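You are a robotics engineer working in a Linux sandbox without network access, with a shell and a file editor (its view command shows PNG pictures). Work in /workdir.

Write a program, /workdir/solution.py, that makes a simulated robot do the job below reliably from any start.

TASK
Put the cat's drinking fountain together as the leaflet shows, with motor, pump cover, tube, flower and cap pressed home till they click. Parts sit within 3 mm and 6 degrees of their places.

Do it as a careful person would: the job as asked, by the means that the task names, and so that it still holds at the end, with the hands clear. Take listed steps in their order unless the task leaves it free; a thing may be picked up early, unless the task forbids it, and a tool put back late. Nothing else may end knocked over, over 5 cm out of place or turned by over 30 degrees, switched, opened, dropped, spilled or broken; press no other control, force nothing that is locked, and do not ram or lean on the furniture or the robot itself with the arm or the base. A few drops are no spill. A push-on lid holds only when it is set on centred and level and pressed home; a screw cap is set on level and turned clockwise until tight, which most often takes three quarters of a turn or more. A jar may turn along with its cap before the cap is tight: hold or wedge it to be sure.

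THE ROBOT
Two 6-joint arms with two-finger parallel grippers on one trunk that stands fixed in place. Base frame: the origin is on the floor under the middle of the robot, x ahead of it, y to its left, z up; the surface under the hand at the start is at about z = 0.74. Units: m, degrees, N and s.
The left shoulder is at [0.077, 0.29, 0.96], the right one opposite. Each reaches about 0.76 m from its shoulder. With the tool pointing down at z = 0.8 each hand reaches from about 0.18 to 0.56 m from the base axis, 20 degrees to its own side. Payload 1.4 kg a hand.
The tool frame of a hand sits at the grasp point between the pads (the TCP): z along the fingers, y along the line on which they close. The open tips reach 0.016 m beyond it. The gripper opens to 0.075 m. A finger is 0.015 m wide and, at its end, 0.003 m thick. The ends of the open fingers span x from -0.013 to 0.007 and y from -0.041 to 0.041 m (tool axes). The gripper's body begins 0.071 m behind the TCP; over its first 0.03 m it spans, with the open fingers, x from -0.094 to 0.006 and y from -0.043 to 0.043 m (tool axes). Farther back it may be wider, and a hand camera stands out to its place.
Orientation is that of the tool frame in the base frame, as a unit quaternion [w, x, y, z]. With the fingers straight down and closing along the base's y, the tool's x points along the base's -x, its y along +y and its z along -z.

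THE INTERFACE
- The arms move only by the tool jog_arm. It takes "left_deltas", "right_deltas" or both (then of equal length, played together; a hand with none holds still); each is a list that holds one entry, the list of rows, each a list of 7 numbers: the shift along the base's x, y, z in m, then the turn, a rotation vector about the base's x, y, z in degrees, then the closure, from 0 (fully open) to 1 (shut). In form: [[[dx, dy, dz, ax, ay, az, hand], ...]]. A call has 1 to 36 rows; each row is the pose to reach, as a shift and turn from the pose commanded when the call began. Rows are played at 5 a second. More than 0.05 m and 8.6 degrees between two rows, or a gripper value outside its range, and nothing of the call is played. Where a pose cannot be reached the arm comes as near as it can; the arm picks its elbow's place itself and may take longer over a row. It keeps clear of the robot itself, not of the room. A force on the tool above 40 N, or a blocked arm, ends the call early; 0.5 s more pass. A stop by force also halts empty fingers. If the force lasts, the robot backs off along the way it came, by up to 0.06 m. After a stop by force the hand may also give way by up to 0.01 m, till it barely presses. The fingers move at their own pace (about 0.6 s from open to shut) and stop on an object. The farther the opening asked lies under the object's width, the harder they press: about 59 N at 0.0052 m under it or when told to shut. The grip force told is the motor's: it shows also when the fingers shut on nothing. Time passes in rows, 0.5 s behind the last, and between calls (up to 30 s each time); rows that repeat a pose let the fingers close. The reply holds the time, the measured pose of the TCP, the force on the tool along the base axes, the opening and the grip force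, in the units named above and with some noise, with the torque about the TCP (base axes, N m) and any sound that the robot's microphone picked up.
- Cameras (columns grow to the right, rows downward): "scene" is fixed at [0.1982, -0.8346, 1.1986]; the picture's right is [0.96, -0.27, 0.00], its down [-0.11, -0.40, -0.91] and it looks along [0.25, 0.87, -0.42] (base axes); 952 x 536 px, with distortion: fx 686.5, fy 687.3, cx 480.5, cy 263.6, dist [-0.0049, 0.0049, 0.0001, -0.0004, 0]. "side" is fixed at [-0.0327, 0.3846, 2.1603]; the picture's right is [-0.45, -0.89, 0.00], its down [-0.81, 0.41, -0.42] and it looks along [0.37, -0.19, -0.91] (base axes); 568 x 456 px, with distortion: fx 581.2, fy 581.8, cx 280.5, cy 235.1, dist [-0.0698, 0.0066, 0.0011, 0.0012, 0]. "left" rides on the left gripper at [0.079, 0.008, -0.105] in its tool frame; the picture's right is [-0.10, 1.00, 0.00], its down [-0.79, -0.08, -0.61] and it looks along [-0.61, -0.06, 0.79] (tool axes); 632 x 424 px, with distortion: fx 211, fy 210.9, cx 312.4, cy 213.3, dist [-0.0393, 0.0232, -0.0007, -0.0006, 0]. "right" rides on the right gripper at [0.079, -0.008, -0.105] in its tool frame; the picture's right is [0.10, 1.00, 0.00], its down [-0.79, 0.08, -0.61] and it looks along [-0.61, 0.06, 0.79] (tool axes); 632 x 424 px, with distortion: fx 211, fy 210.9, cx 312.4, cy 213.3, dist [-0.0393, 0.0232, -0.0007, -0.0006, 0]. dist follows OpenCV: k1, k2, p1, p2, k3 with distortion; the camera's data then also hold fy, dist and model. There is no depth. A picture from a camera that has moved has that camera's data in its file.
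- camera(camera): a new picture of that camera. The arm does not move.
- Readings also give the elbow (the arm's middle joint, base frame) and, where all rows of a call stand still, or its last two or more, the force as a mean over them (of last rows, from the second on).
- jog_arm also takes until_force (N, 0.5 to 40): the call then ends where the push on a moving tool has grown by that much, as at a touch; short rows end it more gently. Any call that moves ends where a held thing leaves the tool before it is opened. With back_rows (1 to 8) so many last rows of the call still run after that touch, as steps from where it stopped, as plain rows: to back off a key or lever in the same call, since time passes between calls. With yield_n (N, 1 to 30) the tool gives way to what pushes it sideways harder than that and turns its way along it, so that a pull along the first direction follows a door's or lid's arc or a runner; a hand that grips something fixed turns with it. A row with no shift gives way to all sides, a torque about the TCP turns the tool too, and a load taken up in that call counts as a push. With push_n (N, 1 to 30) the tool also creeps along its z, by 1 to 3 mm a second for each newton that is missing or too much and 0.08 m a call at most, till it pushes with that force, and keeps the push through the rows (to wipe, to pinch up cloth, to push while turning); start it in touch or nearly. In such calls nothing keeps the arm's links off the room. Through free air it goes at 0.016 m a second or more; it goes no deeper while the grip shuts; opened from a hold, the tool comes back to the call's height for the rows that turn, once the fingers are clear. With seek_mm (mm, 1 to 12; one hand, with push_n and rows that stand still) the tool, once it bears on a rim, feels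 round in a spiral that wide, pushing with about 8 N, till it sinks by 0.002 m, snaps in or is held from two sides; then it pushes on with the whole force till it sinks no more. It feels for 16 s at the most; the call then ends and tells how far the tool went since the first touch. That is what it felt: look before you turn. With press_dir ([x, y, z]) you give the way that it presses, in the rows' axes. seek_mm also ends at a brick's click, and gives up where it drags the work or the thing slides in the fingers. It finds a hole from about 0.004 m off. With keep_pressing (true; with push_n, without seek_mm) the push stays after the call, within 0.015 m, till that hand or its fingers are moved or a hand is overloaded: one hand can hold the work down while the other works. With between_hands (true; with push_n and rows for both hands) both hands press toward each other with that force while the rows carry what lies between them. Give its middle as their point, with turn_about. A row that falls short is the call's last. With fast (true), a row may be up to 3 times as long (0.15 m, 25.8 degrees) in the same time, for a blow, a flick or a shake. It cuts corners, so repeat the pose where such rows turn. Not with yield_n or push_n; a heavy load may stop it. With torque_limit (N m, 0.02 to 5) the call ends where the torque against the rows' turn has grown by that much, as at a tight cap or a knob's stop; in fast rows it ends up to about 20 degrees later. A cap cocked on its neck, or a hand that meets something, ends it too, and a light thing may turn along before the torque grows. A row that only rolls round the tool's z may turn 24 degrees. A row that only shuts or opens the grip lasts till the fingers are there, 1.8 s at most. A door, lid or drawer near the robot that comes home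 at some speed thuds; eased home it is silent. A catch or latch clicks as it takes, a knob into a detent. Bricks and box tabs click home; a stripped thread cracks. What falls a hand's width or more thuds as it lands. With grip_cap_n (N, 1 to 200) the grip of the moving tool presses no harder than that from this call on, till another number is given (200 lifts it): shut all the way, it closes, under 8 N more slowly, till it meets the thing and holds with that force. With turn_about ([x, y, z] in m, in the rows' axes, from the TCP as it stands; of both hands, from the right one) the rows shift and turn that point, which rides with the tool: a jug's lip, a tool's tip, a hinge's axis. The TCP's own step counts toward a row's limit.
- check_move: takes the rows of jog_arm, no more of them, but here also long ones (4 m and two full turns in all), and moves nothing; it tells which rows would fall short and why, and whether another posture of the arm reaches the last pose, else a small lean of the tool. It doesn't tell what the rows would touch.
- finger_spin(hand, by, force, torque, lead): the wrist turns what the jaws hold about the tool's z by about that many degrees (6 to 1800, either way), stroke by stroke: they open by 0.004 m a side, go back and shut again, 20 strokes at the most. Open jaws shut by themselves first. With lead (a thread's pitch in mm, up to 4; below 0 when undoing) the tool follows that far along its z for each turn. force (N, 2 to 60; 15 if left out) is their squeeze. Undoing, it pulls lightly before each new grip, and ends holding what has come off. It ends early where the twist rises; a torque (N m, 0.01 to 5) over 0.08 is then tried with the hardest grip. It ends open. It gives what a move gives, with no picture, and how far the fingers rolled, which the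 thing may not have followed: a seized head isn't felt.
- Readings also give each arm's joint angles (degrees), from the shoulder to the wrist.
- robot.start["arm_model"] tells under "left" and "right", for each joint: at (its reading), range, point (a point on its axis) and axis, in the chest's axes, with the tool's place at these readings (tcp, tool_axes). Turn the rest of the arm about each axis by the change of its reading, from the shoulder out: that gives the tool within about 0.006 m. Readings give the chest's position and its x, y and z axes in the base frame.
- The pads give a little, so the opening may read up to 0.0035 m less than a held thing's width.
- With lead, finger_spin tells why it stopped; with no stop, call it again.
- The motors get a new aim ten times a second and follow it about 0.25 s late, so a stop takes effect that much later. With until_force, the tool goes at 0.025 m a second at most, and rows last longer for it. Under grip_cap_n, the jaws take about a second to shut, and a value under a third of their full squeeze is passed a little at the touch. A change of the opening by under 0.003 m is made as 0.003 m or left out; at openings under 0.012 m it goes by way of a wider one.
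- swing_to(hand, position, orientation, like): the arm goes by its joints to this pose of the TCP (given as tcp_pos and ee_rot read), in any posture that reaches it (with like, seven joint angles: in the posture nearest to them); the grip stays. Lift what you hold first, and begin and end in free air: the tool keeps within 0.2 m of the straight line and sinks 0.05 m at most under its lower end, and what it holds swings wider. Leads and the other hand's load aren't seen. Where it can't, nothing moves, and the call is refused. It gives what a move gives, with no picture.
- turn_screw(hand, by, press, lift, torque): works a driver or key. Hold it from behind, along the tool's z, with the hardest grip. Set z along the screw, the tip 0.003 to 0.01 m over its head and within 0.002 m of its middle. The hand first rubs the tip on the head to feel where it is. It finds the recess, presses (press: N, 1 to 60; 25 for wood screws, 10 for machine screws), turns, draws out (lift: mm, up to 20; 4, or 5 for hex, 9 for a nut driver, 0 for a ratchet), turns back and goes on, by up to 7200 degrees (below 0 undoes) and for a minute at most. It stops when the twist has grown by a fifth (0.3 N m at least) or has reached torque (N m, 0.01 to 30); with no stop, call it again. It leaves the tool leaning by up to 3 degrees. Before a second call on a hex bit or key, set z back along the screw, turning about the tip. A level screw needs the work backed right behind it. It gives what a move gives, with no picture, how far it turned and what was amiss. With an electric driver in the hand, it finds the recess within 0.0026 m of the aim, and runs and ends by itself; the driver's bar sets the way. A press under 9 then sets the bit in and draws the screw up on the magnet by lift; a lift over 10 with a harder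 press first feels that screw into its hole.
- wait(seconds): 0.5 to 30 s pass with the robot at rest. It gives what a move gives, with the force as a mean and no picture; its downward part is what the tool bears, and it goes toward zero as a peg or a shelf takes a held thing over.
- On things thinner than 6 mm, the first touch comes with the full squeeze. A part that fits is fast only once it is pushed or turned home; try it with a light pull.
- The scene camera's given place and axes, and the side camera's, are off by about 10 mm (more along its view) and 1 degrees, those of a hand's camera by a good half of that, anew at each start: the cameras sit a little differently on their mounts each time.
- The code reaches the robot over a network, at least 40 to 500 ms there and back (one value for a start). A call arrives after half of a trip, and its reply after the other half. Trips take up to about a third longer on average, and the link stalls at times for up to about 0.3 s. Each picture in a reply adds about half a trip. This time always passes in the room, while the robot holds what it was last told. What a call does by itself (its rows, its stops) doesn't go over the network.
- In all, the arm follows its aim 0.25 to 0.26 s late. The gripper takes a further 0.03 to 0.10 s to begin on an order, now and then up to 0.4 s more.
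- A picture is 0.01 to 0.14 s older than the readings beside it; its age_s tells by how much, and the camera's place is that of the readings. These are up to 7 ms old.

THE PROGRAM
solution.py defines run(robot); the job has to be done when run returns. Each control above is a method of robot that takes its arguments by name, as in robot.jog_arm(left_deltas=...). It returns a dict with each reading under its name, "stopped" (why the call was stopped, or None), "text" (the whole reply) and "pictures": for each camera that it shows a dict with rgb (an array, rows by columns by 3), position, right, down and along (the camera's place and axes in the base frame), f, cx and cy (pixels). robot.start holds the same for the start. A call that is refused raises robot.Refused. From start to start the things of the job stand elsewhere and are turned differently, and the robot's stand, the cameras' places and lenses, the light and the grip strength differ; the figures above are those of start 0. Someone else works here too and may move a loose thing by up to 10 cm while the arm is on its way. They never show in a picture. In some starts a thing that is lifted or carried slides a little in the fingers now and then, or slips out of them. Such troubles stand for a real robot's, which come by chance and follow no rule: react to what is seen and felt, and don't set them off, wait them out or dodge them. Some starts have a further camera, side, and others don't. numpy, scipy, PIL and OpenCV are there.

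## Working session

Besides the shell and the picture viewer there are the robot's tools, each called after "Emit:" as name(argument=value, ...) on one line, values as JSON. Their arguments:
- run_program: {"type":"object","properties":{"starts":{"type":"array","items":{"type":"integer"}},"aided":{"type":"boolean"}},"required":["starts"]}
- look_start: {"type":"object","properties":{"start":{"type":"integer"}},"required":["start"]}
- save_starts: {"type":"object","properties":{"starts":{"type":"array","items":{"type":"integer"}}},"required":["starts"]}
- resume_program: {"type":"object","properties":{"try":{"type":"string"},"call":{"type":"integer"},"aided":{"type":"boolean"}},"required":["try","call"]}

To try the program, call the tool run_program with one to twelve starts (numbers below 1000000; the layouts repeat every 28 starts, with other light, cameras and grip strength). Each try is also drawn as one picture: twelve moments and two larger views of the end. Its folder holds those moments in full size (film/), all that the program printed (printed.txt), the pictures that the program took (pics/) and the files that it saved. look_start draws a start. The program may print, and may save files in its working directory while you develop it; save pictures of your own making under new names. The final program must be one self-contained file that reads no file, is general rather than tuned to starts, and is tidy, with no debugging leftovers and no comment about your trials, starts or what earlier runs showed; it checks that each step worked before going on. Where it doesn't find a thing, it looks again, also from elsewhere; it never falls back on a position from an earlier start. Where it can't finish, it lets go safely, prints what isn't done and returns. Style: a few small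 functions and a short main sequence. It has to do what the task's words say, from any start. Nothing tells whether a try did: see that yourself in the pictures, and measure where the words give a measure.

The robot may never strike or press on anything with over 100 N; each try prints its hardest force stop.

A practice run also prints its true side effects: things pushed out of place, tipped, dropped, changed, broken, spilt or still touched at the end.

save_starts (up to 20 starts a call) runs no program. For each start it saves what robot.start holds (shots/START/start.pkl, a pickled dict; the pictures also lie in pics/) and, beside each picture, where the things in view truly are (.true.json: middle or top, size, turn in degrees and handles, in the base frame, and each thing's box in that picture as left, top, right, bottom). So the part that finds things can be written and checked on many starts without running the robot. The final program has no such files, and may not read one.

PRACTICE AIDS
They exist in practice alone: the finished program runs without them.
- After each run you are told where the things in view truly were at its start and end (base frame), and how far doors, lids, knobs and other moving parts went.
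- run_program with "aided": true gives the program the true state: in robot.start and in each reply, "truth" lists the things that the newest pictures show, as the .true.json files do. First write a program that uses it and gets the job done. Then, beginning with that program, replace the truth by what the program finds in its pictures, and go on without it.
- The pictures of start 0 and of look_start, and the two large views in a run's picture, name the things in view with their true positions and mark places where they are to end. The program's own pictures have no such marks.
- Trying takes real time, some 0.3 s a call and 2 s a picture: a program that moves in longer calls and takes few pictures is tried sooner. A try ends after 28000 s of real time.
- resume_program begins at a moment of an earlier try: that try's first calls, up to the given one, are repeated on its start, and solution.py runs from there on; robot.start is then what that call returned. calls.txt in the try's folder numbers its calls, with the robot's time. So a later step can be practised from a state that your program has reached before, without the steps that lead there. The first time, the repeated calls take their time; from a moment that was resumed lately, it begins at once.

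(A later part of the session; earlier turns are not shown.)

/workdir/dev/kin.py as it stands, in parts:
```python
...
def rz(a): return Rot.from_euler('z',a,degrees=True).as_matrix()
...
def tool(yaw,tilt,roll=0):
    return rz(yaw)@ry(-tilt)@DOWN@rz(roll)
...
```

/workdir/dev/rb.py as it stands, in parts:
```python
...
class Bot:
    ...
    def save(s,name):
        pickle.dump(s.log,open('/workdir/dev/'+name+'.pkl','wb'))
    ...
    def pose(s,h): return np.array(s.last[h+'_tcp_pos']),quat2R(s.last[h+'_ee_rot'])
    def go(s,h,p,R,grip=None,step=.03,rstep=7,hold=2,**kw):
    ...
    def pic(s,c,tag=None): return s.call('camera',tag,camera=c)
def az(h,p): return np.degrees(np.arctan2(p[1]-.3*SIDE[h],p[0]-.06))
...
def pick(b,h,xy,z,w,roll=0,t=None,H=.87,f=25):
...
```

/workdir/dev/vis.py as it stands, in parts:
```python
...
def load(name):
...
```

View /workdir/start0/pics/000_scene.png

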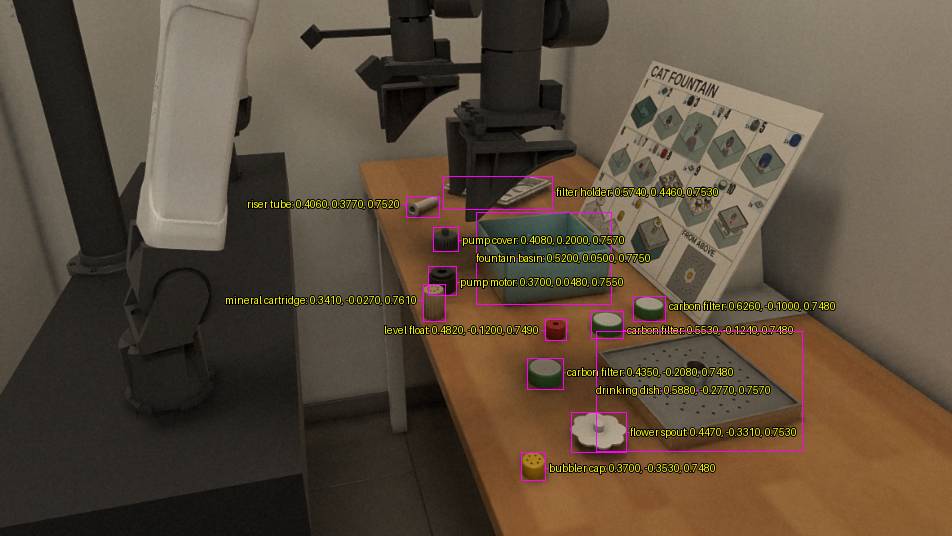

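View /workdir/start0/pics/000_left.png

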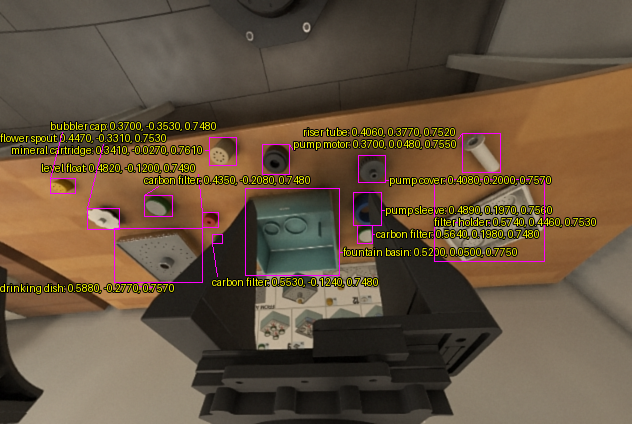

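```bash
cd /workdir; cat solution.py; cat dev/sheet.py; ls v | head -80; ls shots/3/pics; cat shots/3/pics/*left*.true.json | head -c 2500; cat runs/005_start1/calls.txt | head -20; ls runs/005_start1 runs/005_start1/film
```

```text
import sys,os
sys.path.insert(0,'/workdir/dev')
from rb import *
def run(robot):
    b=Bot(robot)
    T={}
    for t in robot.start['truth']: T.setdefault(t['name'],[]).append(t)
    def look(h,c,back,zt,t,yaw):
        R=tool(yaw,t); d=np.array([np.cos(np.radians(yaw)),np.sin(np.radians(yaw))])
        p=np.array([*(np.array(c)+d*back),zt])
        if not ok(ik(h,p,R)): print('unreach',c,back,t); return
        b.go(h,[*p[:2],.86],R,0); b.go(h,p,R); b.pic(h); b.go(h,[*p[:2],.86],R)
    try:
        b.go('right',[.3,-.45,.98],tool(-20,0))
        h='left'
        xy=T['filter holder'][0]['centre'][:2]
        look(h,xy,0,.80,20,-10); look(h,xy,.03,.83,30,-10)
        t=pick(b,h,xy,.768,.03); put(b,h,(.6,.42),.768,t,.03)
        look(h,(.6,.42),-.12,.762,38,20)
        look(h,(.6,.42),-.13,.762,35,-15)
        xy=T['pump rotor'][0]['centre'][:2]
        look(h,xy,.05,.762,35,-10); look(h,xy,.09,.785,30,-10); look(h,xy,.0,.785,40,-10)
        xy=T['riser tube'][0]['centre'][:2]
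        look(h,xy,.055,.775,25,0); look(h,xy,.0,.79,25,70); look(h,xy,.0,.79,25,-70)
        xy=T['pump motor'][0]['centre'][:2]
        look(h,xy,.06,.79,25,-10)
        xy=T['pump cover'][0]['centre'][:2]
        t=pick(b,h,xy,.765,.04); put(b,h,(.48,.38),.765,t,.04)
        look(h,(.48,.38),.05,.78,25,-30)
        xy=T['pump motor'][0]['centre'][:2]
        t=pick(b,h,xy,.766,.04); put(b,h,(.48,.46),.766,t,.04)
        b.go('left',[.3,.45,.95],tool(20,0))
        h='right'
        xy=T['mineral cartridge'][0]['centre'][:2]
        t=pick(b,h,xy,.778,.028); put(b,h,(.46,-.57),.778,t,.028)
        # basin: grip the right wall near its front end
        c=np.array(T['fountain basin'][0]['centre']); a=T['fountain basin'][0]['yaw']+90
        p=c+rz(a)@[-.02,-.0785,0]; p[2]=.80; R=tool(a,20)
        b.go(h,p+[0,0,.08],R,.6); b.pic(h); b.go(h,p,R,step=.01); b.pic(h)
        o=b.go(h,p,R,1,hold=5,grip_cap_n=40); print(o['text'])
        o=b.go(h,p+[-.085,.05,0],R,step=.01); print(o['text'])
        o=b.go(h,p+[-.085,.05,0],R,.6,hold=3)
        b.go(h,p+[-.085,.05,.08],R,0)
        c=c+[-.085,.05,0]
        for back,z,t,yaw in [(0,.86,10,28),(.03,.83,15,28),(.0,.80,10,28),(0.02,.82,15,-20),(0.0,.82,15,70),(-.03,.9,5,30)]:
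            look(h,c[:2],back,z,t,yaw)
        b.go('right',[.3,-.45,.98],tool(-20,0))
        h='left'
        for back,z,t,yaw in [(0,.86,25,-38),(.03,.84,30,-38),(.0,.82,25,-70),(-.04,.9,15,-38)]:
            look(h,c[:2],back,z,t,yaw)
        b.go('left',[.3,.45,.95],tool(20,0))
        b.pic('scene')
    finally:
        b.save('e3')
import sys,cv2,numpy as np
def sheet(ims,out,cols=2,scale=1.0,labels=None):
    ims=[cv2.imread(i) if isinstance(i,str) else i for i in ims]
    H=max(i.shape[0] for i in ims);W=max(i.shape[1] for i in ims)
    o=[]
    for k,i in enumerate(ims):
        c=np.zeros((H,W,3),np.uint8);c[:i.shape[0],:i.shape[1]]=i
        c=cv2.resize(c,None,fx=scale,fy=scale,interpolation=cv2.INTER_CUBIC if scale>1 else cv2.INTER_AREA)
        if labels: cv2.putText(c,str(labels[k]),(4,16),0,.5,(0,255,255),1,cv2.LINE_AA)
        o.append(c)
    while len(o)%cols:o.append(o[0]*0)
    cv2.imwrite(out,np.vstack([np.hstack(o[k:k+cols]) for k in range(0,len(o),cols)]))
if __name__=='__main__':
    sheet(sys.argv[4:],sys.argv[1],int(sys.argv[2]),float(sys.argv[3]),[a.split('/')[-1] for a in sys.argv[4:]])
a.png
b.png
c.png
lay.png
sc0.png
sc12.png
sc18.png
sc24.png
sc6.png
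000_left.json
000_left.png
000_left.true.json
000_right.json
000_right.png
000_right.true.json
000_scene.json
000_scene.png
000_scene.true.json
000_side.json
000_side.png
000_side.true.json
{"time_s": 0.0, "things": [{"name": "fountain basin", "centre": [0.587, 0.04, 0.775], "size": [0.16, 0.16, 0.07], "yaw": -84.0, "tilt": 0, "foot_top_z": [0.74, 0.81], "box": [176, 203, 282, 274]}, {"name": "pump rotor", "centre": [0.464, 0.454, 0.754], "size": [0.023, 0.023, 0.029], "yaw": 142.0, "tilt": 0, "foot_top_z": [0.74, 0.769], "box": [435, 166, 453, 183]}, {"name": "pump sleeve", "centre": [0.596, 0.231, 0.756], "size": [0.056, 0.056, 0.032], "yaw": 24.0, "tilt": 0, "foot_top_z": [0.74, 0.772], "box": [312, 219, 338, 246]}, {"name": "level float", "centre": [0.53, 0.161, 0.749], "size": [0.026, 0.026, 0.018], "yaw": 53.0, "tilt": 0, "foot_top_z": [0.74, 0.758], "box": [282, 203, 295, 218]}, {"name": "mineral cartridge", "centre": [0.479, -0.114, 0.761], "size": [0.028, 0.028, 0.042], "yaw": -117.0, "tilt": 0, "foot_top_z": [0.74, 0.782], "box": [127, 195, 156, 219]}, {"name": "filter holder", "centre": [0.597, 0.417, 0.753], "size": [0.16, 0.16, 0.027], "yaw": -104.0, "tilt": 0, "foot_top_z": [0.74, 0.767], "box": [361, 193, 459, 247]}, {"name": "carbon filter", "centre": [0.44, 0.004, 0.748], "size": [0.042, 0.042, 0.017], "yaw": -31.0, "tilt": 0, "foot_top_z": [0.74, 0.757], "box": [181, 168, 209, 193]}, {"name": "carbon filter", "centre": [0.78, -0.214, 0.748], "size": [0.042, 0.042, 0.017], "yaw": -7.0, "tilt": 0, "foot_top_z": [0.74, 0.757]}, {"name": "carbon filter", "centre": [0.567, -0.092, 0.748], "size": [0.042, 0.042, 0.017], "yaw": -102.0, "tilt": 0, "foot_top_z": [0.74, 0.757], "box": [167, 224, 182, 242]}, {"name": "carbon filter", "centre": [0.45, 0.159, 0.748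], "size": [0.042, 0.042, 0.017], "yaw": 106.0, "tilt": 0, "foot_top_z": [0.74, 0.757], "box": [270, 166, 293, 190]}, {"name": "drinking dish", "centre": [0.611, -0.22, 0.757], "size": [0.16, 0.16, 0.035], "yaw": -87.0, "tilt": 0, "foot_top_z": [0.74, 0.775], "box": [69, 219, 183, 275]}, {"name": "pump motor", "centre": [0.474, 0.23, 0.755], "size": [0.04, 0.04, 0.03], "yaw": 68.0, "tilt": 0, "foot_top_z": [0.74, 0.77], "box": [310, 175, 332, 199]}, {"name": "pump cover", "centre": [0.423, 0.375, 0.757], "size": [0.04, 0.04, 0.034], "yaw": -58.0, "tilt": 0, "foot_top_z": [0.74, 0.774], "box": [390, 141, 418, 168]}, {"name": "riser tube", "centre": [0.67, 0.224, 0.752], "size": [0.028, 0.028, 0.076], "yaw": -59.0, "tilt": 94, "foot_top_z": [0.735, 0.768], "box": [307, 242, 338, 260]}, {"name": "flower spout", "centre": [0.449, -0.305, 0.753], "size": [0.054, 0.054, 0.027], "yaw"1 2.7 s jog_arm
2 6.5 s jog_arm
3 8.1 s jog_arm
4 8.4 s camera
5 10.2 s jog_arm
6 11.8 s jog_arm
7 13.3 s jog_arm
8 13.7 s camera
9 15.4 s jog_arm
10 17.0 s jog_arm
11 18.9 s jog_arm
12 19.1 s camera
13 21.3 s jog_arm
14 21.6 s camera
15 24.9 s jog_arm
16 26.9 s jog_arm
17 27.2 s camera
18 30.2 s jog_arm
19 32.1 s jog_arm
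20 34.0 s jog_arm
runs/005_start1:
calls.txt
film
film.png
pics
printed.txt
solution.py

runs/005_start1/film:
00_0s.png
01_17s.png
02_36s.png
03_55s.png
04_74s.png
05_97s.png
06_118s.png
07_144s.png
08_169s.png
09_202s.png
10_242s.png
11_262s.png
```

```bash
cd /workdir/dev; python -c "
import pickle
L=pickle.load(open('e3.pkl','rb'))
for i,e in enumerate(L[8:26]):
    o=e['o'];t=o.get('truth')
    print(i,e['name'],None if t is None else (len(t),[x['centre'] for x in t if x['name']=='filter holder']),o.get('left_tcp_pos'))
print(L[12]['o']['text'])
print(L[12]['o'].keys())
"
python -c "
import pickle,numpy as np
L=pickle.load(open('/workdir/layouts.pkl','rb'))
print(type(L))
for k in (0,1,2,4,5):
    print(k)
    for t in L[k]: print('  ',t['name'],t['centre'],t['yaw'])
" | head -100
```

```text
0 camera (16, [[0.595, 0.19, 0.753]]) None
1 jog_arm (16, [[0.595, 0.19, 0.753]]) [0.6241, 0.1845, 0.8576]
2 jog_arm (16, [[0.595, 0.19, 0.753]]) [0.595, 0.1901, 0.8703]
3 jog_arm (16, [[0.595, 0.19, 0.753]]) [0.5958, 0.1902, 0.7998]
4 camera (16, [[0.595, 0.19, 0.753]]) None
5 jog_arm (16, [[0.595, 0.19, 0.753]]) [0.5949, 0.19, 0.7684]
6 camera (16, [[0.595, 0.19, 0.753]]) None
7 jog_arm (16, [[0.596, 0.19, 0.754]]) [0.5939, 0.1899, 0.7671]
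8 jog_arm (16, [[0.597, 0.19, 0.857]]) [0.5944, 0.1897, 0.8698]
9 camera (16, [[0.596, 0.19, 0.857]]) None
10 jog_arm (16, [[0.601, 0.422, 0.858]]) [0.5995, 0.4199, 0.8707]
11 jog_arm (16, [[0.6, 0.422, 0.768]]) [0.5992, 0.4204, 0.7807]
12 jog_arm (16, [[0.599, 0.421, 0.754]]) [0.5984, 0.4197, 0.7671]
13 jog_arm (16, [[0.599, 0.421, 0.753]]) [0.5993, 0.4198, 0.7664]
14 jog_arm (16, [[0.599, 0.421, 0.753]]) [0.6003, 0.42, 0.8709]
15 jog_arm (16, [[0.599, 0.421, 0.753]]) [0.4878, 0.3789, 0.8595]
16 jog_arm (16, [[0.599, 0.421, 0.753]]) [0.488, 0.379, 0.7635]
17 camera (16, [[0.599, 0.421, 0.753]]) None
taken
dict_keys(['stopped', 'text', 'taken', 'truth', 'pictures'])
<class 'dict'>
0
   fountain basin [0.52, 0.05, 0.775] -90.0
   pump rotor [0.636, 0.119, 0.754] 79.0
   pump sleeve [0.489, 0.197, 0.756] -97.0
   level float [0.482, -0.12, 0.749] -40.0
   mineral cartridge [0.341, -0.027, 0.761] 1.0
   filter holder [0.574, 0.446, 0.753] -144.0
   carbon filter [0.435, -0.208, 0.748] 116.0
   carbon filter [0.553, -0.124, 0.748] -37.0
   carbon filter [0.626, -0.1, 0.748] -101.0
   carbon filter [0.564, 0.198, 0.748] -6.0
   drinking dish [0.588, -0.277, 0.757] -87.0
   pump motor [0.37, 0.048, 0.755] -117.0
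   pump cover [0.408, 0.2, 0.757] 132.0
   riser tube [0.406, 0.377, 0.752] 44.0
   flower spout [0.447, -0.331, 0.753] -103.0
   bubbler cap [0.37, -0.353, 0.748] -128.0
1
   fountain basin [0.591, -0.098, 0.775] -86.0
   pump rotor [0.466, 0.194, 0.754] 13.0
   pump sleeve [0.546, 0.046, 0.756] -98.0
   level float [0.458, -0.404, 0.749] 106.0
   mineral cartridge [0.451, -0.139, 0.761] 44.0
   filter holder [0.595, 0.19, 0.753] -90.0
   carbon filter [0.528, -0.262, 0.748] -79.0
   carbon filter [0.462, -0.299, 0.748] 75.0
   carbon filter [0.662, -0.256, 0.748] -154.0
   carbon filter [0.636, 0.054, 0.748] 6.0
   drinking dish [0.605, -0.39, 0.757] -93.0
   pump motor [0.447, 0.076, 0.755] -152.0
   pump cover [0.453, -0.048, 0.757] -61.0
   riser tube [0.463, 0.301, 0.752] -4.0
   flower spout [0.463, -0.492, 0.753] 137.0
   bubbler cap [0.461, -0.224, 0.748] -98.0
2
   fountain basin [0.558, -0.034, 0.775] -94.0
   pump rotor [0.375, 0.11, 0.754] -36.0
   pump sleeve [0.506, 0.117, 0.756] -50.0
   level float [0.389, 0.052, 0.749] 39.0
   mineral cartridge [0.391, -0.053, 0.761] -22.0
   filter holder [0.638, 0.303, 0.753] 89.0
   carbon filter [0.457, -0.16, 0.748] 100.0
   carbon filter [0.583, -0.17, 0.748] -171.0
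   carbon filter [0.499, -0.277, 0.748] -88.0
   carbon filter [0.612, 0.106, 0.748] -46.0
   drinking dish [0.591, -0.422, 0.757] 0.0
   pump motor [0.387, -0.12, 0.755] -157.0
   pump cover [0.415, 0.21, 0.757] 131.0
   riser tube [0.454, 0.294, 0.752] -157.0
   flower spout [0.422, -0.349, 0.753] 59.0
   bubbler cap [0.366, -0.21, 0.748] 119.0
4
   fountain basin [0.589, -0.003, 0.775] 105.0
   pump rotor [0.654, 0.157, 0.754] 105.0
   pump sleeve [0.461, 0.365, 0.756] -21.0
   level float [0.486, 0.212, 0.749] -45.0
   mineral cartridge [0.536, -0.153, 0.761] 76.0
   filter holder [0.677, 0.347, 0.753] -30.0
   carbon filter [0.546, -0.36, 0.748] -90.0
   carbon filter [0.54, -0.24, 0.748] -11.0
   carbon filter [0.594, 0.155, 0.748] 102.0
   carbon filter [0.465, -0.151, 0.748] 71.0
   drinking dish [0.688, -0.346, 0.757] 89.0
   pump motor [0.504, 0.15, 0.755] -97.0
   pump cover [0.5, 0.278, 0.757] -3.0
   riser tube [0.425, 0.292, 0.752] 174.0
   flower spout [0.456, -0.235, 0.753] -118.0
   bubbler cap [0.474, -0.367, 0.748] -135.0
5
   fountain basin [0.517, 0.021, 0.775] -98.0
   pump rotor [0.37, 0.472, 0.754] 122.0
   pump sleeve [0.391, 0.178, 0.756] 96.0
   level float [0.6, 0.162, 0.749] 53.0
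   mineral cartridge [0.39, -0.031, 0.761] -62.0
   filter holder [0.55, 0.353, 0.753] -97.0
   carbon filter [0.488, 0.161, 0.748] -41.0
   carbon filter [0.413, -0.299, 0.748] 120.0
   carbon filter [0.577, -0.113, 0.748] 124.0
   carbon filter [0.373, 0.029, 0.748] -103.0
   drinking dish [0.545, -0.24, 0.757] -90.0
   pump motor [0.344, 0.106, 0.755] -173.0
   pump cover [0.41, 0.396, 0.757] 27.0
   riser tube [0.395, 0.254, 0.752] 58.0
   flower spout [0.379, -0.124, 0.753] -123.0
   bubbler cap [0.506, -0.113, 0.748] 171.0
```

View /workdir/v/lay.png

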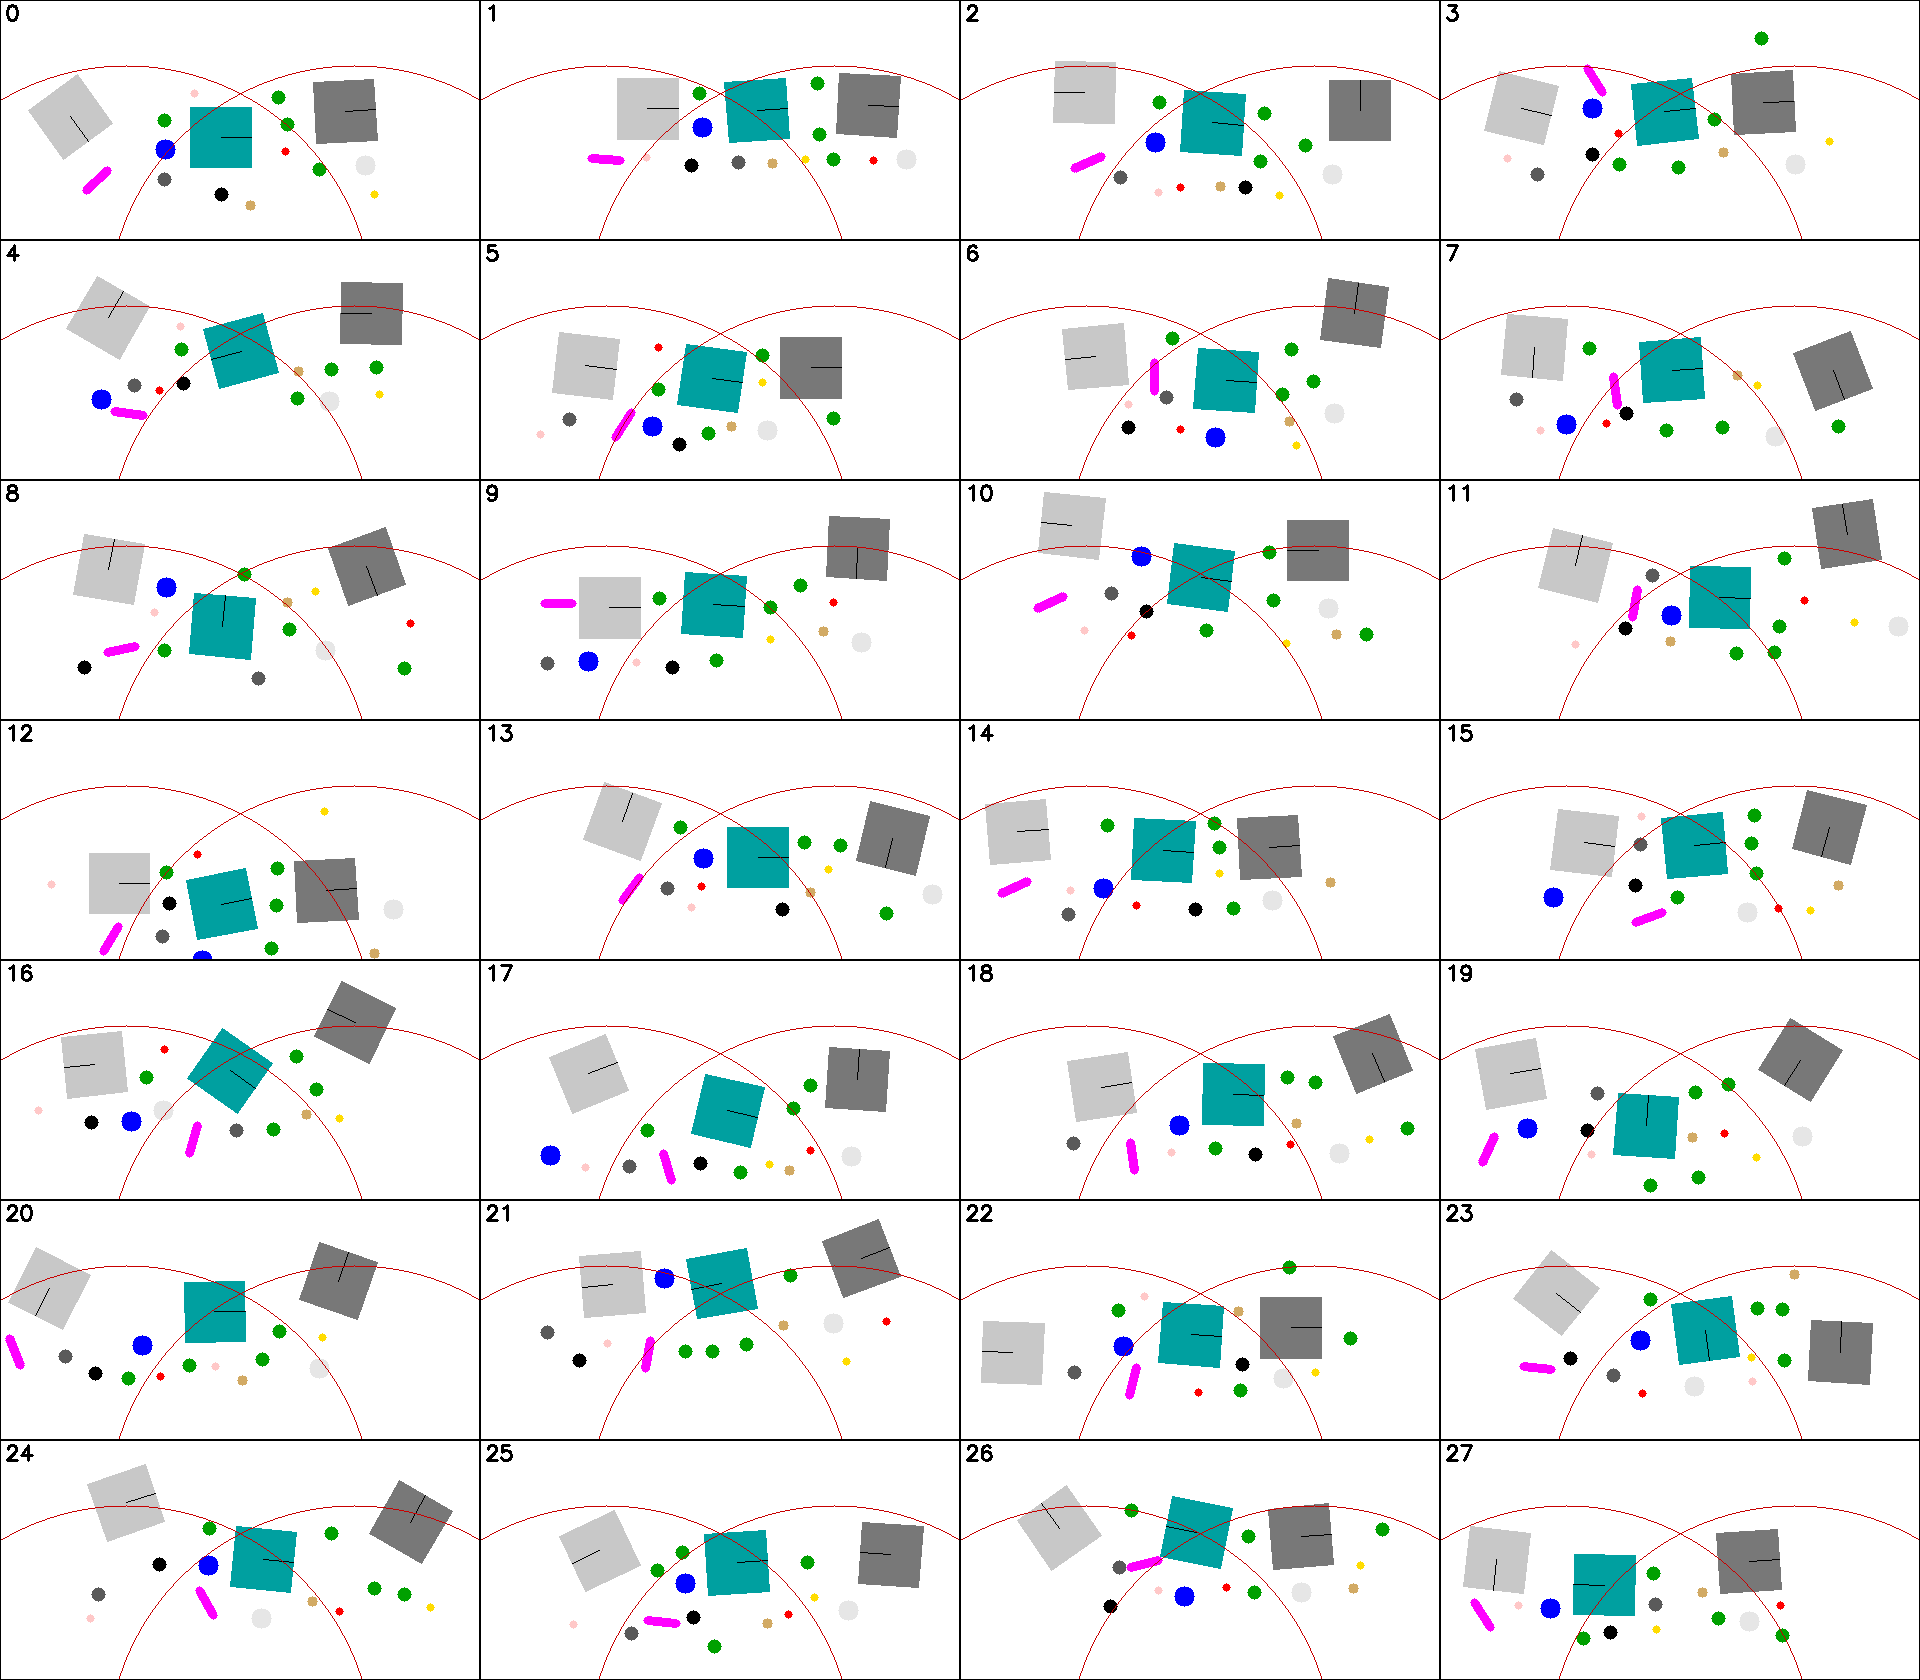

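```bash
cd /workdir/dev; python -c "
import pickle,numpy as np
L=pickle.load(open('/workdir/layouts.pkl','rb'))
for k in (19,17):
    print(k)
    for t in L[k]: print('  ',t['name'],t['centre'],t['yaw'],round(np.hypot(t['centre'][0]-.06,t['centre'][1]-.3),3),round(np.hypot(t['centre'][0]-.06,t['centre'][1]+.3),3))
L=pickle.load(open('e3.pkl','rb'))
print(L[15]['o']['text'])
print(L[15]['o'].keys())
"; cat /workdir/runs/005_start1/printed.txt | tail -40
```

```text
19
   fountain basin [0.445, 0.089, 0.775] -4.0 0.439 0.547
   pump rotor [0.371, 0.234, 0.754] -170.0 0.318 0.618
   pump sleeve [0.438, 0.402, 0.756] -19.0 0.392 0.797
   level float [0.424, -0.116, 0.749] 100.0 0.553 0.408
   mineral cartridge [0.414, -0.032, 0.761] -8.0 0.485 0.444
   filter holder [0.582, 0.445, 0.753] -80.0 0.542 0.91
   carbon filter [0.287, 0.078, 0.748] 94.0 0.318 0.441
   carbon filter [0.554, -0.127, 0.748] -6.0 0.653 0.523
   carbon filter [0.534, -0.041, 0.748] 85.0 0.584 0.54
   carbon filter [0.31, -0.049, 0.748] 37.0 0.429 0.354
   drinking dish [0.618, -0.317, 0.757] 148.0 0.832 0.558
   pump motor [0.434, 0.244, 0.755] -6.0 0.378 0.66
   pump cover [0.529, 0.218, 0.757] 18.0 0.476 0.699
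   riser tube [0.382, 0.503, 0.752] -115.0 0.381 0.865
   flower spout [0.417, -0.323, 0.753] 77.0 0.718 0.358
   bubbler cap [0.361, -0.201, 0.748] 173.0 0.584 0.317
17
   fountain basin [0.485, -0.021, 0.775] -103.0 0.533 0.508
   pump rotor [0.335, 0.355, 0.754] 19.0 0.28 0.71
   pump sleeve [0.368, 0.445, 0.756] 7.0 0.34 0.806
   level float [0.38, -0.238, 0.749] -53.0 0.626 0.326
   mineral cartridge [0.327, -0.184, 0.761] -19.0 0.553 0.291
   filter holder [0.582, 0.345, 0.753] -68.0 0.524 0.83
   carbon filter [0.322, -0.055, 0.748] -71.0 0.441 0.359
   carbon filter [0.49, -0.193, 0.748] -172.0 0.654 0.443
   carbon filter [0.552, -0.238, 0.748] 171.0 0.729 0.496
   carbon filter [0.433, 0.192, 0.748] -155.0 0.388 0.617
   drinking dish [0.567, -0.362, 0.757] -4.0 0.834 0.511
   pump motor [0.347, 0.051, 0.755] -104.0 0.38 0.453
   pump cover [0.338, 0.238, 0.757] 46.0 0.285 0.606
   riser tube [0.337, 0.138, 0.752] 107.0 0.321 0.518
   flower spout [0.365, -0.346, 0.753] 123.0 0.714 0.308
   bubbler cap [0.344, -0.129, 0.748] -147.0 0.514 0.332
time_s: 24.9
left_tcp_pos: [0.5939, 0.1899, 0.7671]
left_ee_rot: [0.172, 0.099, 0.98, -0.019]
left_ft_force: [3.5, -0.8, 0.3]
left_mean force: [0.49, -0.07, -0.05]
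left_wrist_torque: [-0.04, 0.03, 0.02]
left_width: 0.0269
left_grip_force: 21.4
left_joint angles: [11.6, 65.5, 0.0, 52.4, 42.3, 89.8, 0.1]
left_elbow: [0.315, 0.2479, 1.07]
right_tcp_pos: [0.3003, -0.4497, 0.98]
right_ee_rot: [0.002, 0.174, 0.985, -0.004]
right_ft_force: [-0.2, 0.6, -0.2]
right_mean force: [-0.38, 0.3, -0.16]
right_wrist_torque: [0.0, -0.01, 0.02]
right_width: 0.075
right_grip_force: 0.0
right_joint angles: [-30.2, 11.5, 0.0, 91.9, 76.2, 90.3, -10.1]
right_elbow: [0.123, -0.3359, 1.2191]
left joints allow a turn about the tool's z of: [120.0, -120.0]
chest position: [0.0, 0.0001, 0.9599]
chest axes: [[1.0, 0.0, 0.0], [0.0, 1.0, 0.0], [0.0, 0.0, 1.0]]
dict_keys(['stopped', 'text', 'time_s', 'left_tcp_pos', 'left_ee_rot', 'left_ft_force', 'left_mean force', 'left_wrist_torque', 'left_width', 'left_grip_force', 'left_joint angles', 'left_elbow', 'right_tcp_pos', 'right_ee_rot', 'right_ft_force', 'right_mean force', 'right_wrist_torque', 'right_width', 'right_grip_force', 'right_joint angles', 'right_elbow', "left joints allow a turn about the tool's z of", 'chest position', 'chest axes', 'truth', 'pictures'])
left_width: 0.0641
left_grip_force: 0.0
left_joint angles: [-30.2, 12.1, 0.0, 98.0, 69.5, 90.0, -9.9]
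left_elbow: [0.1251, 0.3379, 1.2181]
right_tcp_pos: [0.5766, -0.1762, 0.7996]
right_ee_rot: [0.175, -0.024, 0.984, 0.01]
right_ft_force: [2.8, 1.2, 0.2]
right_mean force: [1.89, 1.07, 0.32]
right_wrist_torque: [-0.05, 0.24, -0.26]
right_width: 0.005
right_grip_force: 32.6
right_joint angles: [13.6, 58.3, 0.0, 58.8, 42.9, 93.1, 10.3]
right_elbow: [0.2979, -0.2419, 1.099]
right joints allow a turn about the tool's z of: [110.0, -130.0]
chest position: [0.0, 0.0001, 0.9599]
chest axes: [[1.0, 0.0, 0.0], [0.0, 1.0, 0.0], [0.0, 0.0, 1.0]]
time_s: 200.1
left_tcp_pos: [0.3019, 0.4493, 0.9495]
left_ee_rot: [0.003, -0.175, 0.984, 0.001]
left_ft_force: [0.4, -0.4, 0.7]
left_mean force: [0.08, 0.13, 0.15]
left_wrist_torque: [-0.04, -0.03, 0.03]
left_width: 0.0641
left_grip_force: 0.0
left_joint angles: [-30.2, 12.1, 0.0, 98.0, 69.5, 90.0, -9.9]
left_elbow: [0.1251, 0.3379, 1.2181]
right_tcp_pos: [0.5053, -0.1304, 0.8021]
right_ee_rot: [0.2, -0.006, 0.98, -0.001]
right_ft_force: [4.8, -3.2, -1.2]
right_mean force: [4.9, -2.34, -0.86]
right_wrist_torque: [0.35, -0.19, -0.42]
right_width: 0.005
right_grip_force: 32.2
right_joint angles: [22.0, 43.1, 0.0, 86.9, 28.5, 98.5, 19.7]
right_elbow: [0.2461, -0.2252, 1.1529]
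right joints allow a turn about the tool's z of: [100.0, -140.0]
chest position: [0.0001, -0.0, 0.9599]
chest axes: [[1.0, 0.0, -0.0001], [0.0, 1.0, 0.0001], [0.0001, -0.0001, 1.0]]
unreach [ 0.506 -0.048] -0.03 5
unreach [ 0.506 -0.048] -0.04 15
```

```bash
cd /workdir; cat > solution.py <<'EOF'
import sys,os
sys.path.insert(0,'/workdir/dev')
from rb import *
def find(b,name,near=None):
    ts=[t for t in b.last['truth'] if t['name']==name]
    return min(ts,key=lambda t:np.hypot(*(np.array(t['centre'][:2])-near))) if near is not None else ts[0]
def show(b,h,name,xy,tag):
    o=b.last;t=find(b,name,xy)
    extra=[l for l in o['text'].split('\n') if not l.startswith(('left','right','chest','time_s'))]
    print('  %-8s #%d'%(tag,len(b.log)-1),'tcp-cmd',np.round(1000*(np.array(o[h+'_tcp_pos'])-b.cmd[h][0]),1),'F',o.get(h+'_mean force',o[h+'_ft_force']),'w',o[h+'_width'],'| off',np.round(1000*(np.array(t['centre'][:2])-xy)),'foot',t['foot_top_z'],'tilt',t['tilt'],'yaw',t['yaw'],o['stopped'],extra)
def insert(b,h,name,xy,t,w,zhover,zseat,press,roll=0,H=.9,off=(0,0)):
    xy=np.array(xy);R=rz(roll)@tool(az(h,xy),t)
    p=b.cmd[h][0]; b.go(h,[*p[:2],H],b.cmd[h][1]); b.go(h,[*xy,H],R)
    for gap in(.03,.004,.004):
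        c=find(b,name,xy); p=b.cmd[h][0]+[*(xy+off-c['centre'][:2]),zhover+gap-c['foot_top_z'][0]]
        b.go(h,p,R,step=.015); b.pic(h,name); show(b,h,name,xy,'hover')
    c=find(b,name,xy); p=b.cmd[h][0]+[0,0,zseat-c['foot_top_z'][0]]
    b.go(h,p+[0,0,.003],R,step=.004,hold=3); show(b,h,name,xy,'down')
    b.go(h,p-[0,0,.003],R,step=.004,hold=3); show(b,h,name,xy,'down')
    if press:
        for dz in(.01,.02,.03,.04,.05):
            o=b.go(h,p-[0,0,dz],R,step=.004,hold=3); show(b,h,name,xy,'press')
            if 'click' in o['text'] or o['stopped']: break
    b.pic(h,name)
    p=b.pose(h)[0];b.go(h,p,R)
    show(b,h,name,xy,'eased')
    b.go(h,p,R,1-min(.075,w+.014)/.075,hold=3); show(b,h,name,xy,'open'); b.pic(h,name)
    b.go(h,p+[0,0,.05],R,step=.015);b.pic(h,name); b.go(h,[*xy,H],R); show(b,h,name,xy,'up')
def run(robot):
    b=Bot(robot)
    try:
        b.go('right',[.3,-.45,.98],tool(-20,0));b.pic('scene')
        h='left';B=find(b,'fountain basin');c=np.array(B['centre'][:2])
        for name,z,w,zh,zs,pr in [('pump motor',.766,.04,.754,.745,1),('pump rotor',.766,.023,.775,.758,0),('pump cover',.765,.04,.788,.769,1),('pump sleeve',.768,.056,.793,.754,0)]:
            print(name);xy=find(b,name)['centre'][:2]
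            t=pick(b,h,xy,z,w,t=15,f=40)
            c=np.array(find(b,'fountain basin')['centre'][:2])
            insert(b,h,name,c,t,w,zh,zs,pr)
        print(find(b,'fountain basin'))
    finally:
        b.save('e4')
EOF
```

```text
(no output)
```

Emit:
run_program(starts=[19], aided=true)

```text
start 19: the program ran to its end; ended at 154 s after 110 calls; force stops 3, the hardest at 48 N; side effects: none; picture: runs/006_start19/film.png
truly, at the start (base frame, m): fountain basin middle [0.445, 0.089, 0.775], turned -4.0 degrees; pump rotor middle [0.371, 0.234, 0.754], turned -170.0 degrees; pump sleeve middle [0.438, 0.402, 0.756], turned -19.0 degrees; level float middle [0.424, -0.116, 0.749], turned 100.0 degrees; mineral cartridge middle [0.414, -0.032, 0.761], turned -8.0 degrees; filter holder middle [0.582, 0.445, 0.753], turned -80.0 degrees; carbon filter middle [0.287, 0.078, 0.748], turned 94.0 degrees; carbon filter middle [0.554, -0.127, 0.748], turned -6.0 degrees; carbon filter middle [0.534, -0.041, 0.748], turned 85.0 degrees; carbon filter middle [0.31, -0.049, 0.748], turned 37.0 degrees; drinking dish middle [0.618, -0.317, 0.757], turned 148.0 degrees; pump motor middle [0.434, 0.244, 0.755], turned -6.0 degrees; pump cover middle [0.529, 0.218, 0.757], turned 18.0 degrees; riser tube middle [0.382, 0.503, 0.752], turned -115.0 degrees; flower spout middle [0.417, -0.323, 0.753], turned 77.0 degrees; bubbler cap middle [0.361, -0.201, 0.748], turned 173.0 degrees
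truly, at the end (base frame, m): fountain basin middle [0.445, 0.089, 0.775], turned -4.0 degrees; pump rotor middle [0.373, 0.236, 0.755], turned -169.0 degrees; pump sleeve middle [0.444, 0.089, 0.771], turned -64.0 degrees; level float middle [0.424, -0.116, 0.749], turned 100.0 degrees; mineral cartridge middle [0.414, -0.032, 0.761], turned -8.0 degrees; filter holder middle [0.582, 0.445, 0.753], turned -80.0 degrees; carbon filter middle [0.287, 0.078, 0.748], turned 94.0 degrees; carbon filter middle [0.554, -0.127, 0.748], turned -6.0 degrees; carbon filter middle [0.534, -0.041, 0.748], turned 85.0 degrees; carbon filter middle [0.31, -0.049, 0.748], turned 37.0 degrees; drinking dish middle [0.618, -0.317, 0.757], turned 148.0 degrees; pump motor middle [0.445, 0.089, 0.764], turned -19.0 degrees; pump cover middle [0.529, 0.218, 0.757], turned 18.0 degrees; riser tube middle [0.382, 0.503, 0.752], turned -115.0 degrees; flower spout middle [0.417, -0.323, 0.753], turned 77.0 degrees; bubbler cap middle [0.361, -0.201, 0.748], turned 173.0 degrees
  press    #77 tcp-cmd [ -86.9  529.1 -103.3] F [0.12, -0.22, 0.68] w 0.0 | off [ 84. 129.] foot [0.74, 0.774] tilt 0 yaw 18.0 None ['stops so far: 3, the hardest at 48 N']
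  press    #78 tcp-cmd [ -86.9  528.3 -101.5] F [1.39, -2.42, 6.23] w 0.0 | off [ 84. 129.] foot [0.74, 0.774] tilt 0 yaw 18.0 None ['stops so far: 3, the hardest at 48 N']
  eased    #80 tcp-cmd [0.2 0.4 0. ] F [3.1, -5.4, 11.8] w 0.0 | off [ 84. 129.] foot [0.74, 0.774] tilt 0 yaw 18.0 None ['stops so far: 3, the hardest at 48 N']
  open     #81 tcp-cmd [ 0.4 -1.7 -0.2] F [4.08, -4.77, 10.08] w 0.054 | off [ 84. 129.] foot [0.74, 0.774] tilt 0 yaw 18.0 None ['stops so far: 3, the hardest at 48 N']
  up       #85 tcp-cmd [-0.2  3.2 -1.6] F [-1.68, 0.7, -0.21] w 0.054 | off [ 84. 129.] foot [0.74, 0.774] tilt 0 yaw 18.0 None ['stops so far: 3, the hardest at 48 N']
pump sleeve
pick [0.438, 0.402] 15 w 0.0549 35.7 [0.4374, 0.4051, 0.767] [-0.4, 0.4, -0.5] None
   lifted 0.0549 [0.4363, 0.404, 0.8665] [0.26, 0.2, -0.78] None
  hover    #97 tcp-cmd [-0.4  3.7 -0.1] F [0.41, 0.1, 0.71] w 0.0549 | off [1. 4.] foot [0.822, 0.855] tilt 1 yaw -64.0 None ['stops so far: 3, the hardest at 48 N']
  hover    #99 tcp-cmd [-1.4  2.6  0.3] F [0.0, 0.34, 0.51] w 0.0549 | off [ 0. -1.] foot [0.797, 0.83] tilt 1 yaw -64.0 None ['stops so far: 3, the hardest at 48 N']
  hover    #101 tcp-cmd [-1.   2.4  0.2] F [-0.22, 0.35, 0.54] w 0.0549 | off [ 0. -1.] foot [0.797, 0.83] tilt 1 yaw -64.0 None ['stops so far: 3, the hardest at 48 N']
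  down     #102 tcp-cmd [-0.9  2.7 -0.4] F [0.0, 0.04, 0.79] w 0.0549 | off [ 0. -1.] foot [0.757, 0.79] tilt 1 yaw -64.0 None ['stops so far: 3, the hardest at 48 N']
  down     #103 tcp-cmd [-1.6  2.4  2.3] F [0.65, 0.27, 7.88] w 0.0548 | off [-1.  0.] foot [0.755, 0.787] tilt 0 yaw -64.0 None ['stops so far: 3, the hardest at 48 N']
  eased    #105 tcp-cmd [0.5 1.1 0.8] F [2.36, -1.52, 4.26] w 0.0548 | off [-1.  0.] foot [0.755, 0.787] tilt 0 yaw -64.0 None ['stops so far: 3, the hardest at 48 N']
  open     #106 tcp-cmd [-0.3  3.  -1.2] F [-0.93, 0.07, 1.01] w 0.0698 | off [-1.  0.] foot [0.755, 0.787] tilt 0 yaw -64.0 None ['stops so far: 3, the hardest at 48 N']
  up       #110 tcp-cmd [-0.5  3.1 -1.8] F [-0.36, 0.23, -0.32] w 0.0698 | off [-1.  0.] foot [0.755, 0.787] tilt 0 yaw -64.0 None ['stops so far: 3, the hardest at 48 N']
{'name': 'fountain basin', 'centre': [0.445, 0.089, 0.775], 'size': [0.16, 0.16, 0.07], 'yaw': -4.0, 'tilt': 0, 'foot_top_z': [0.74, 0.81]}
```

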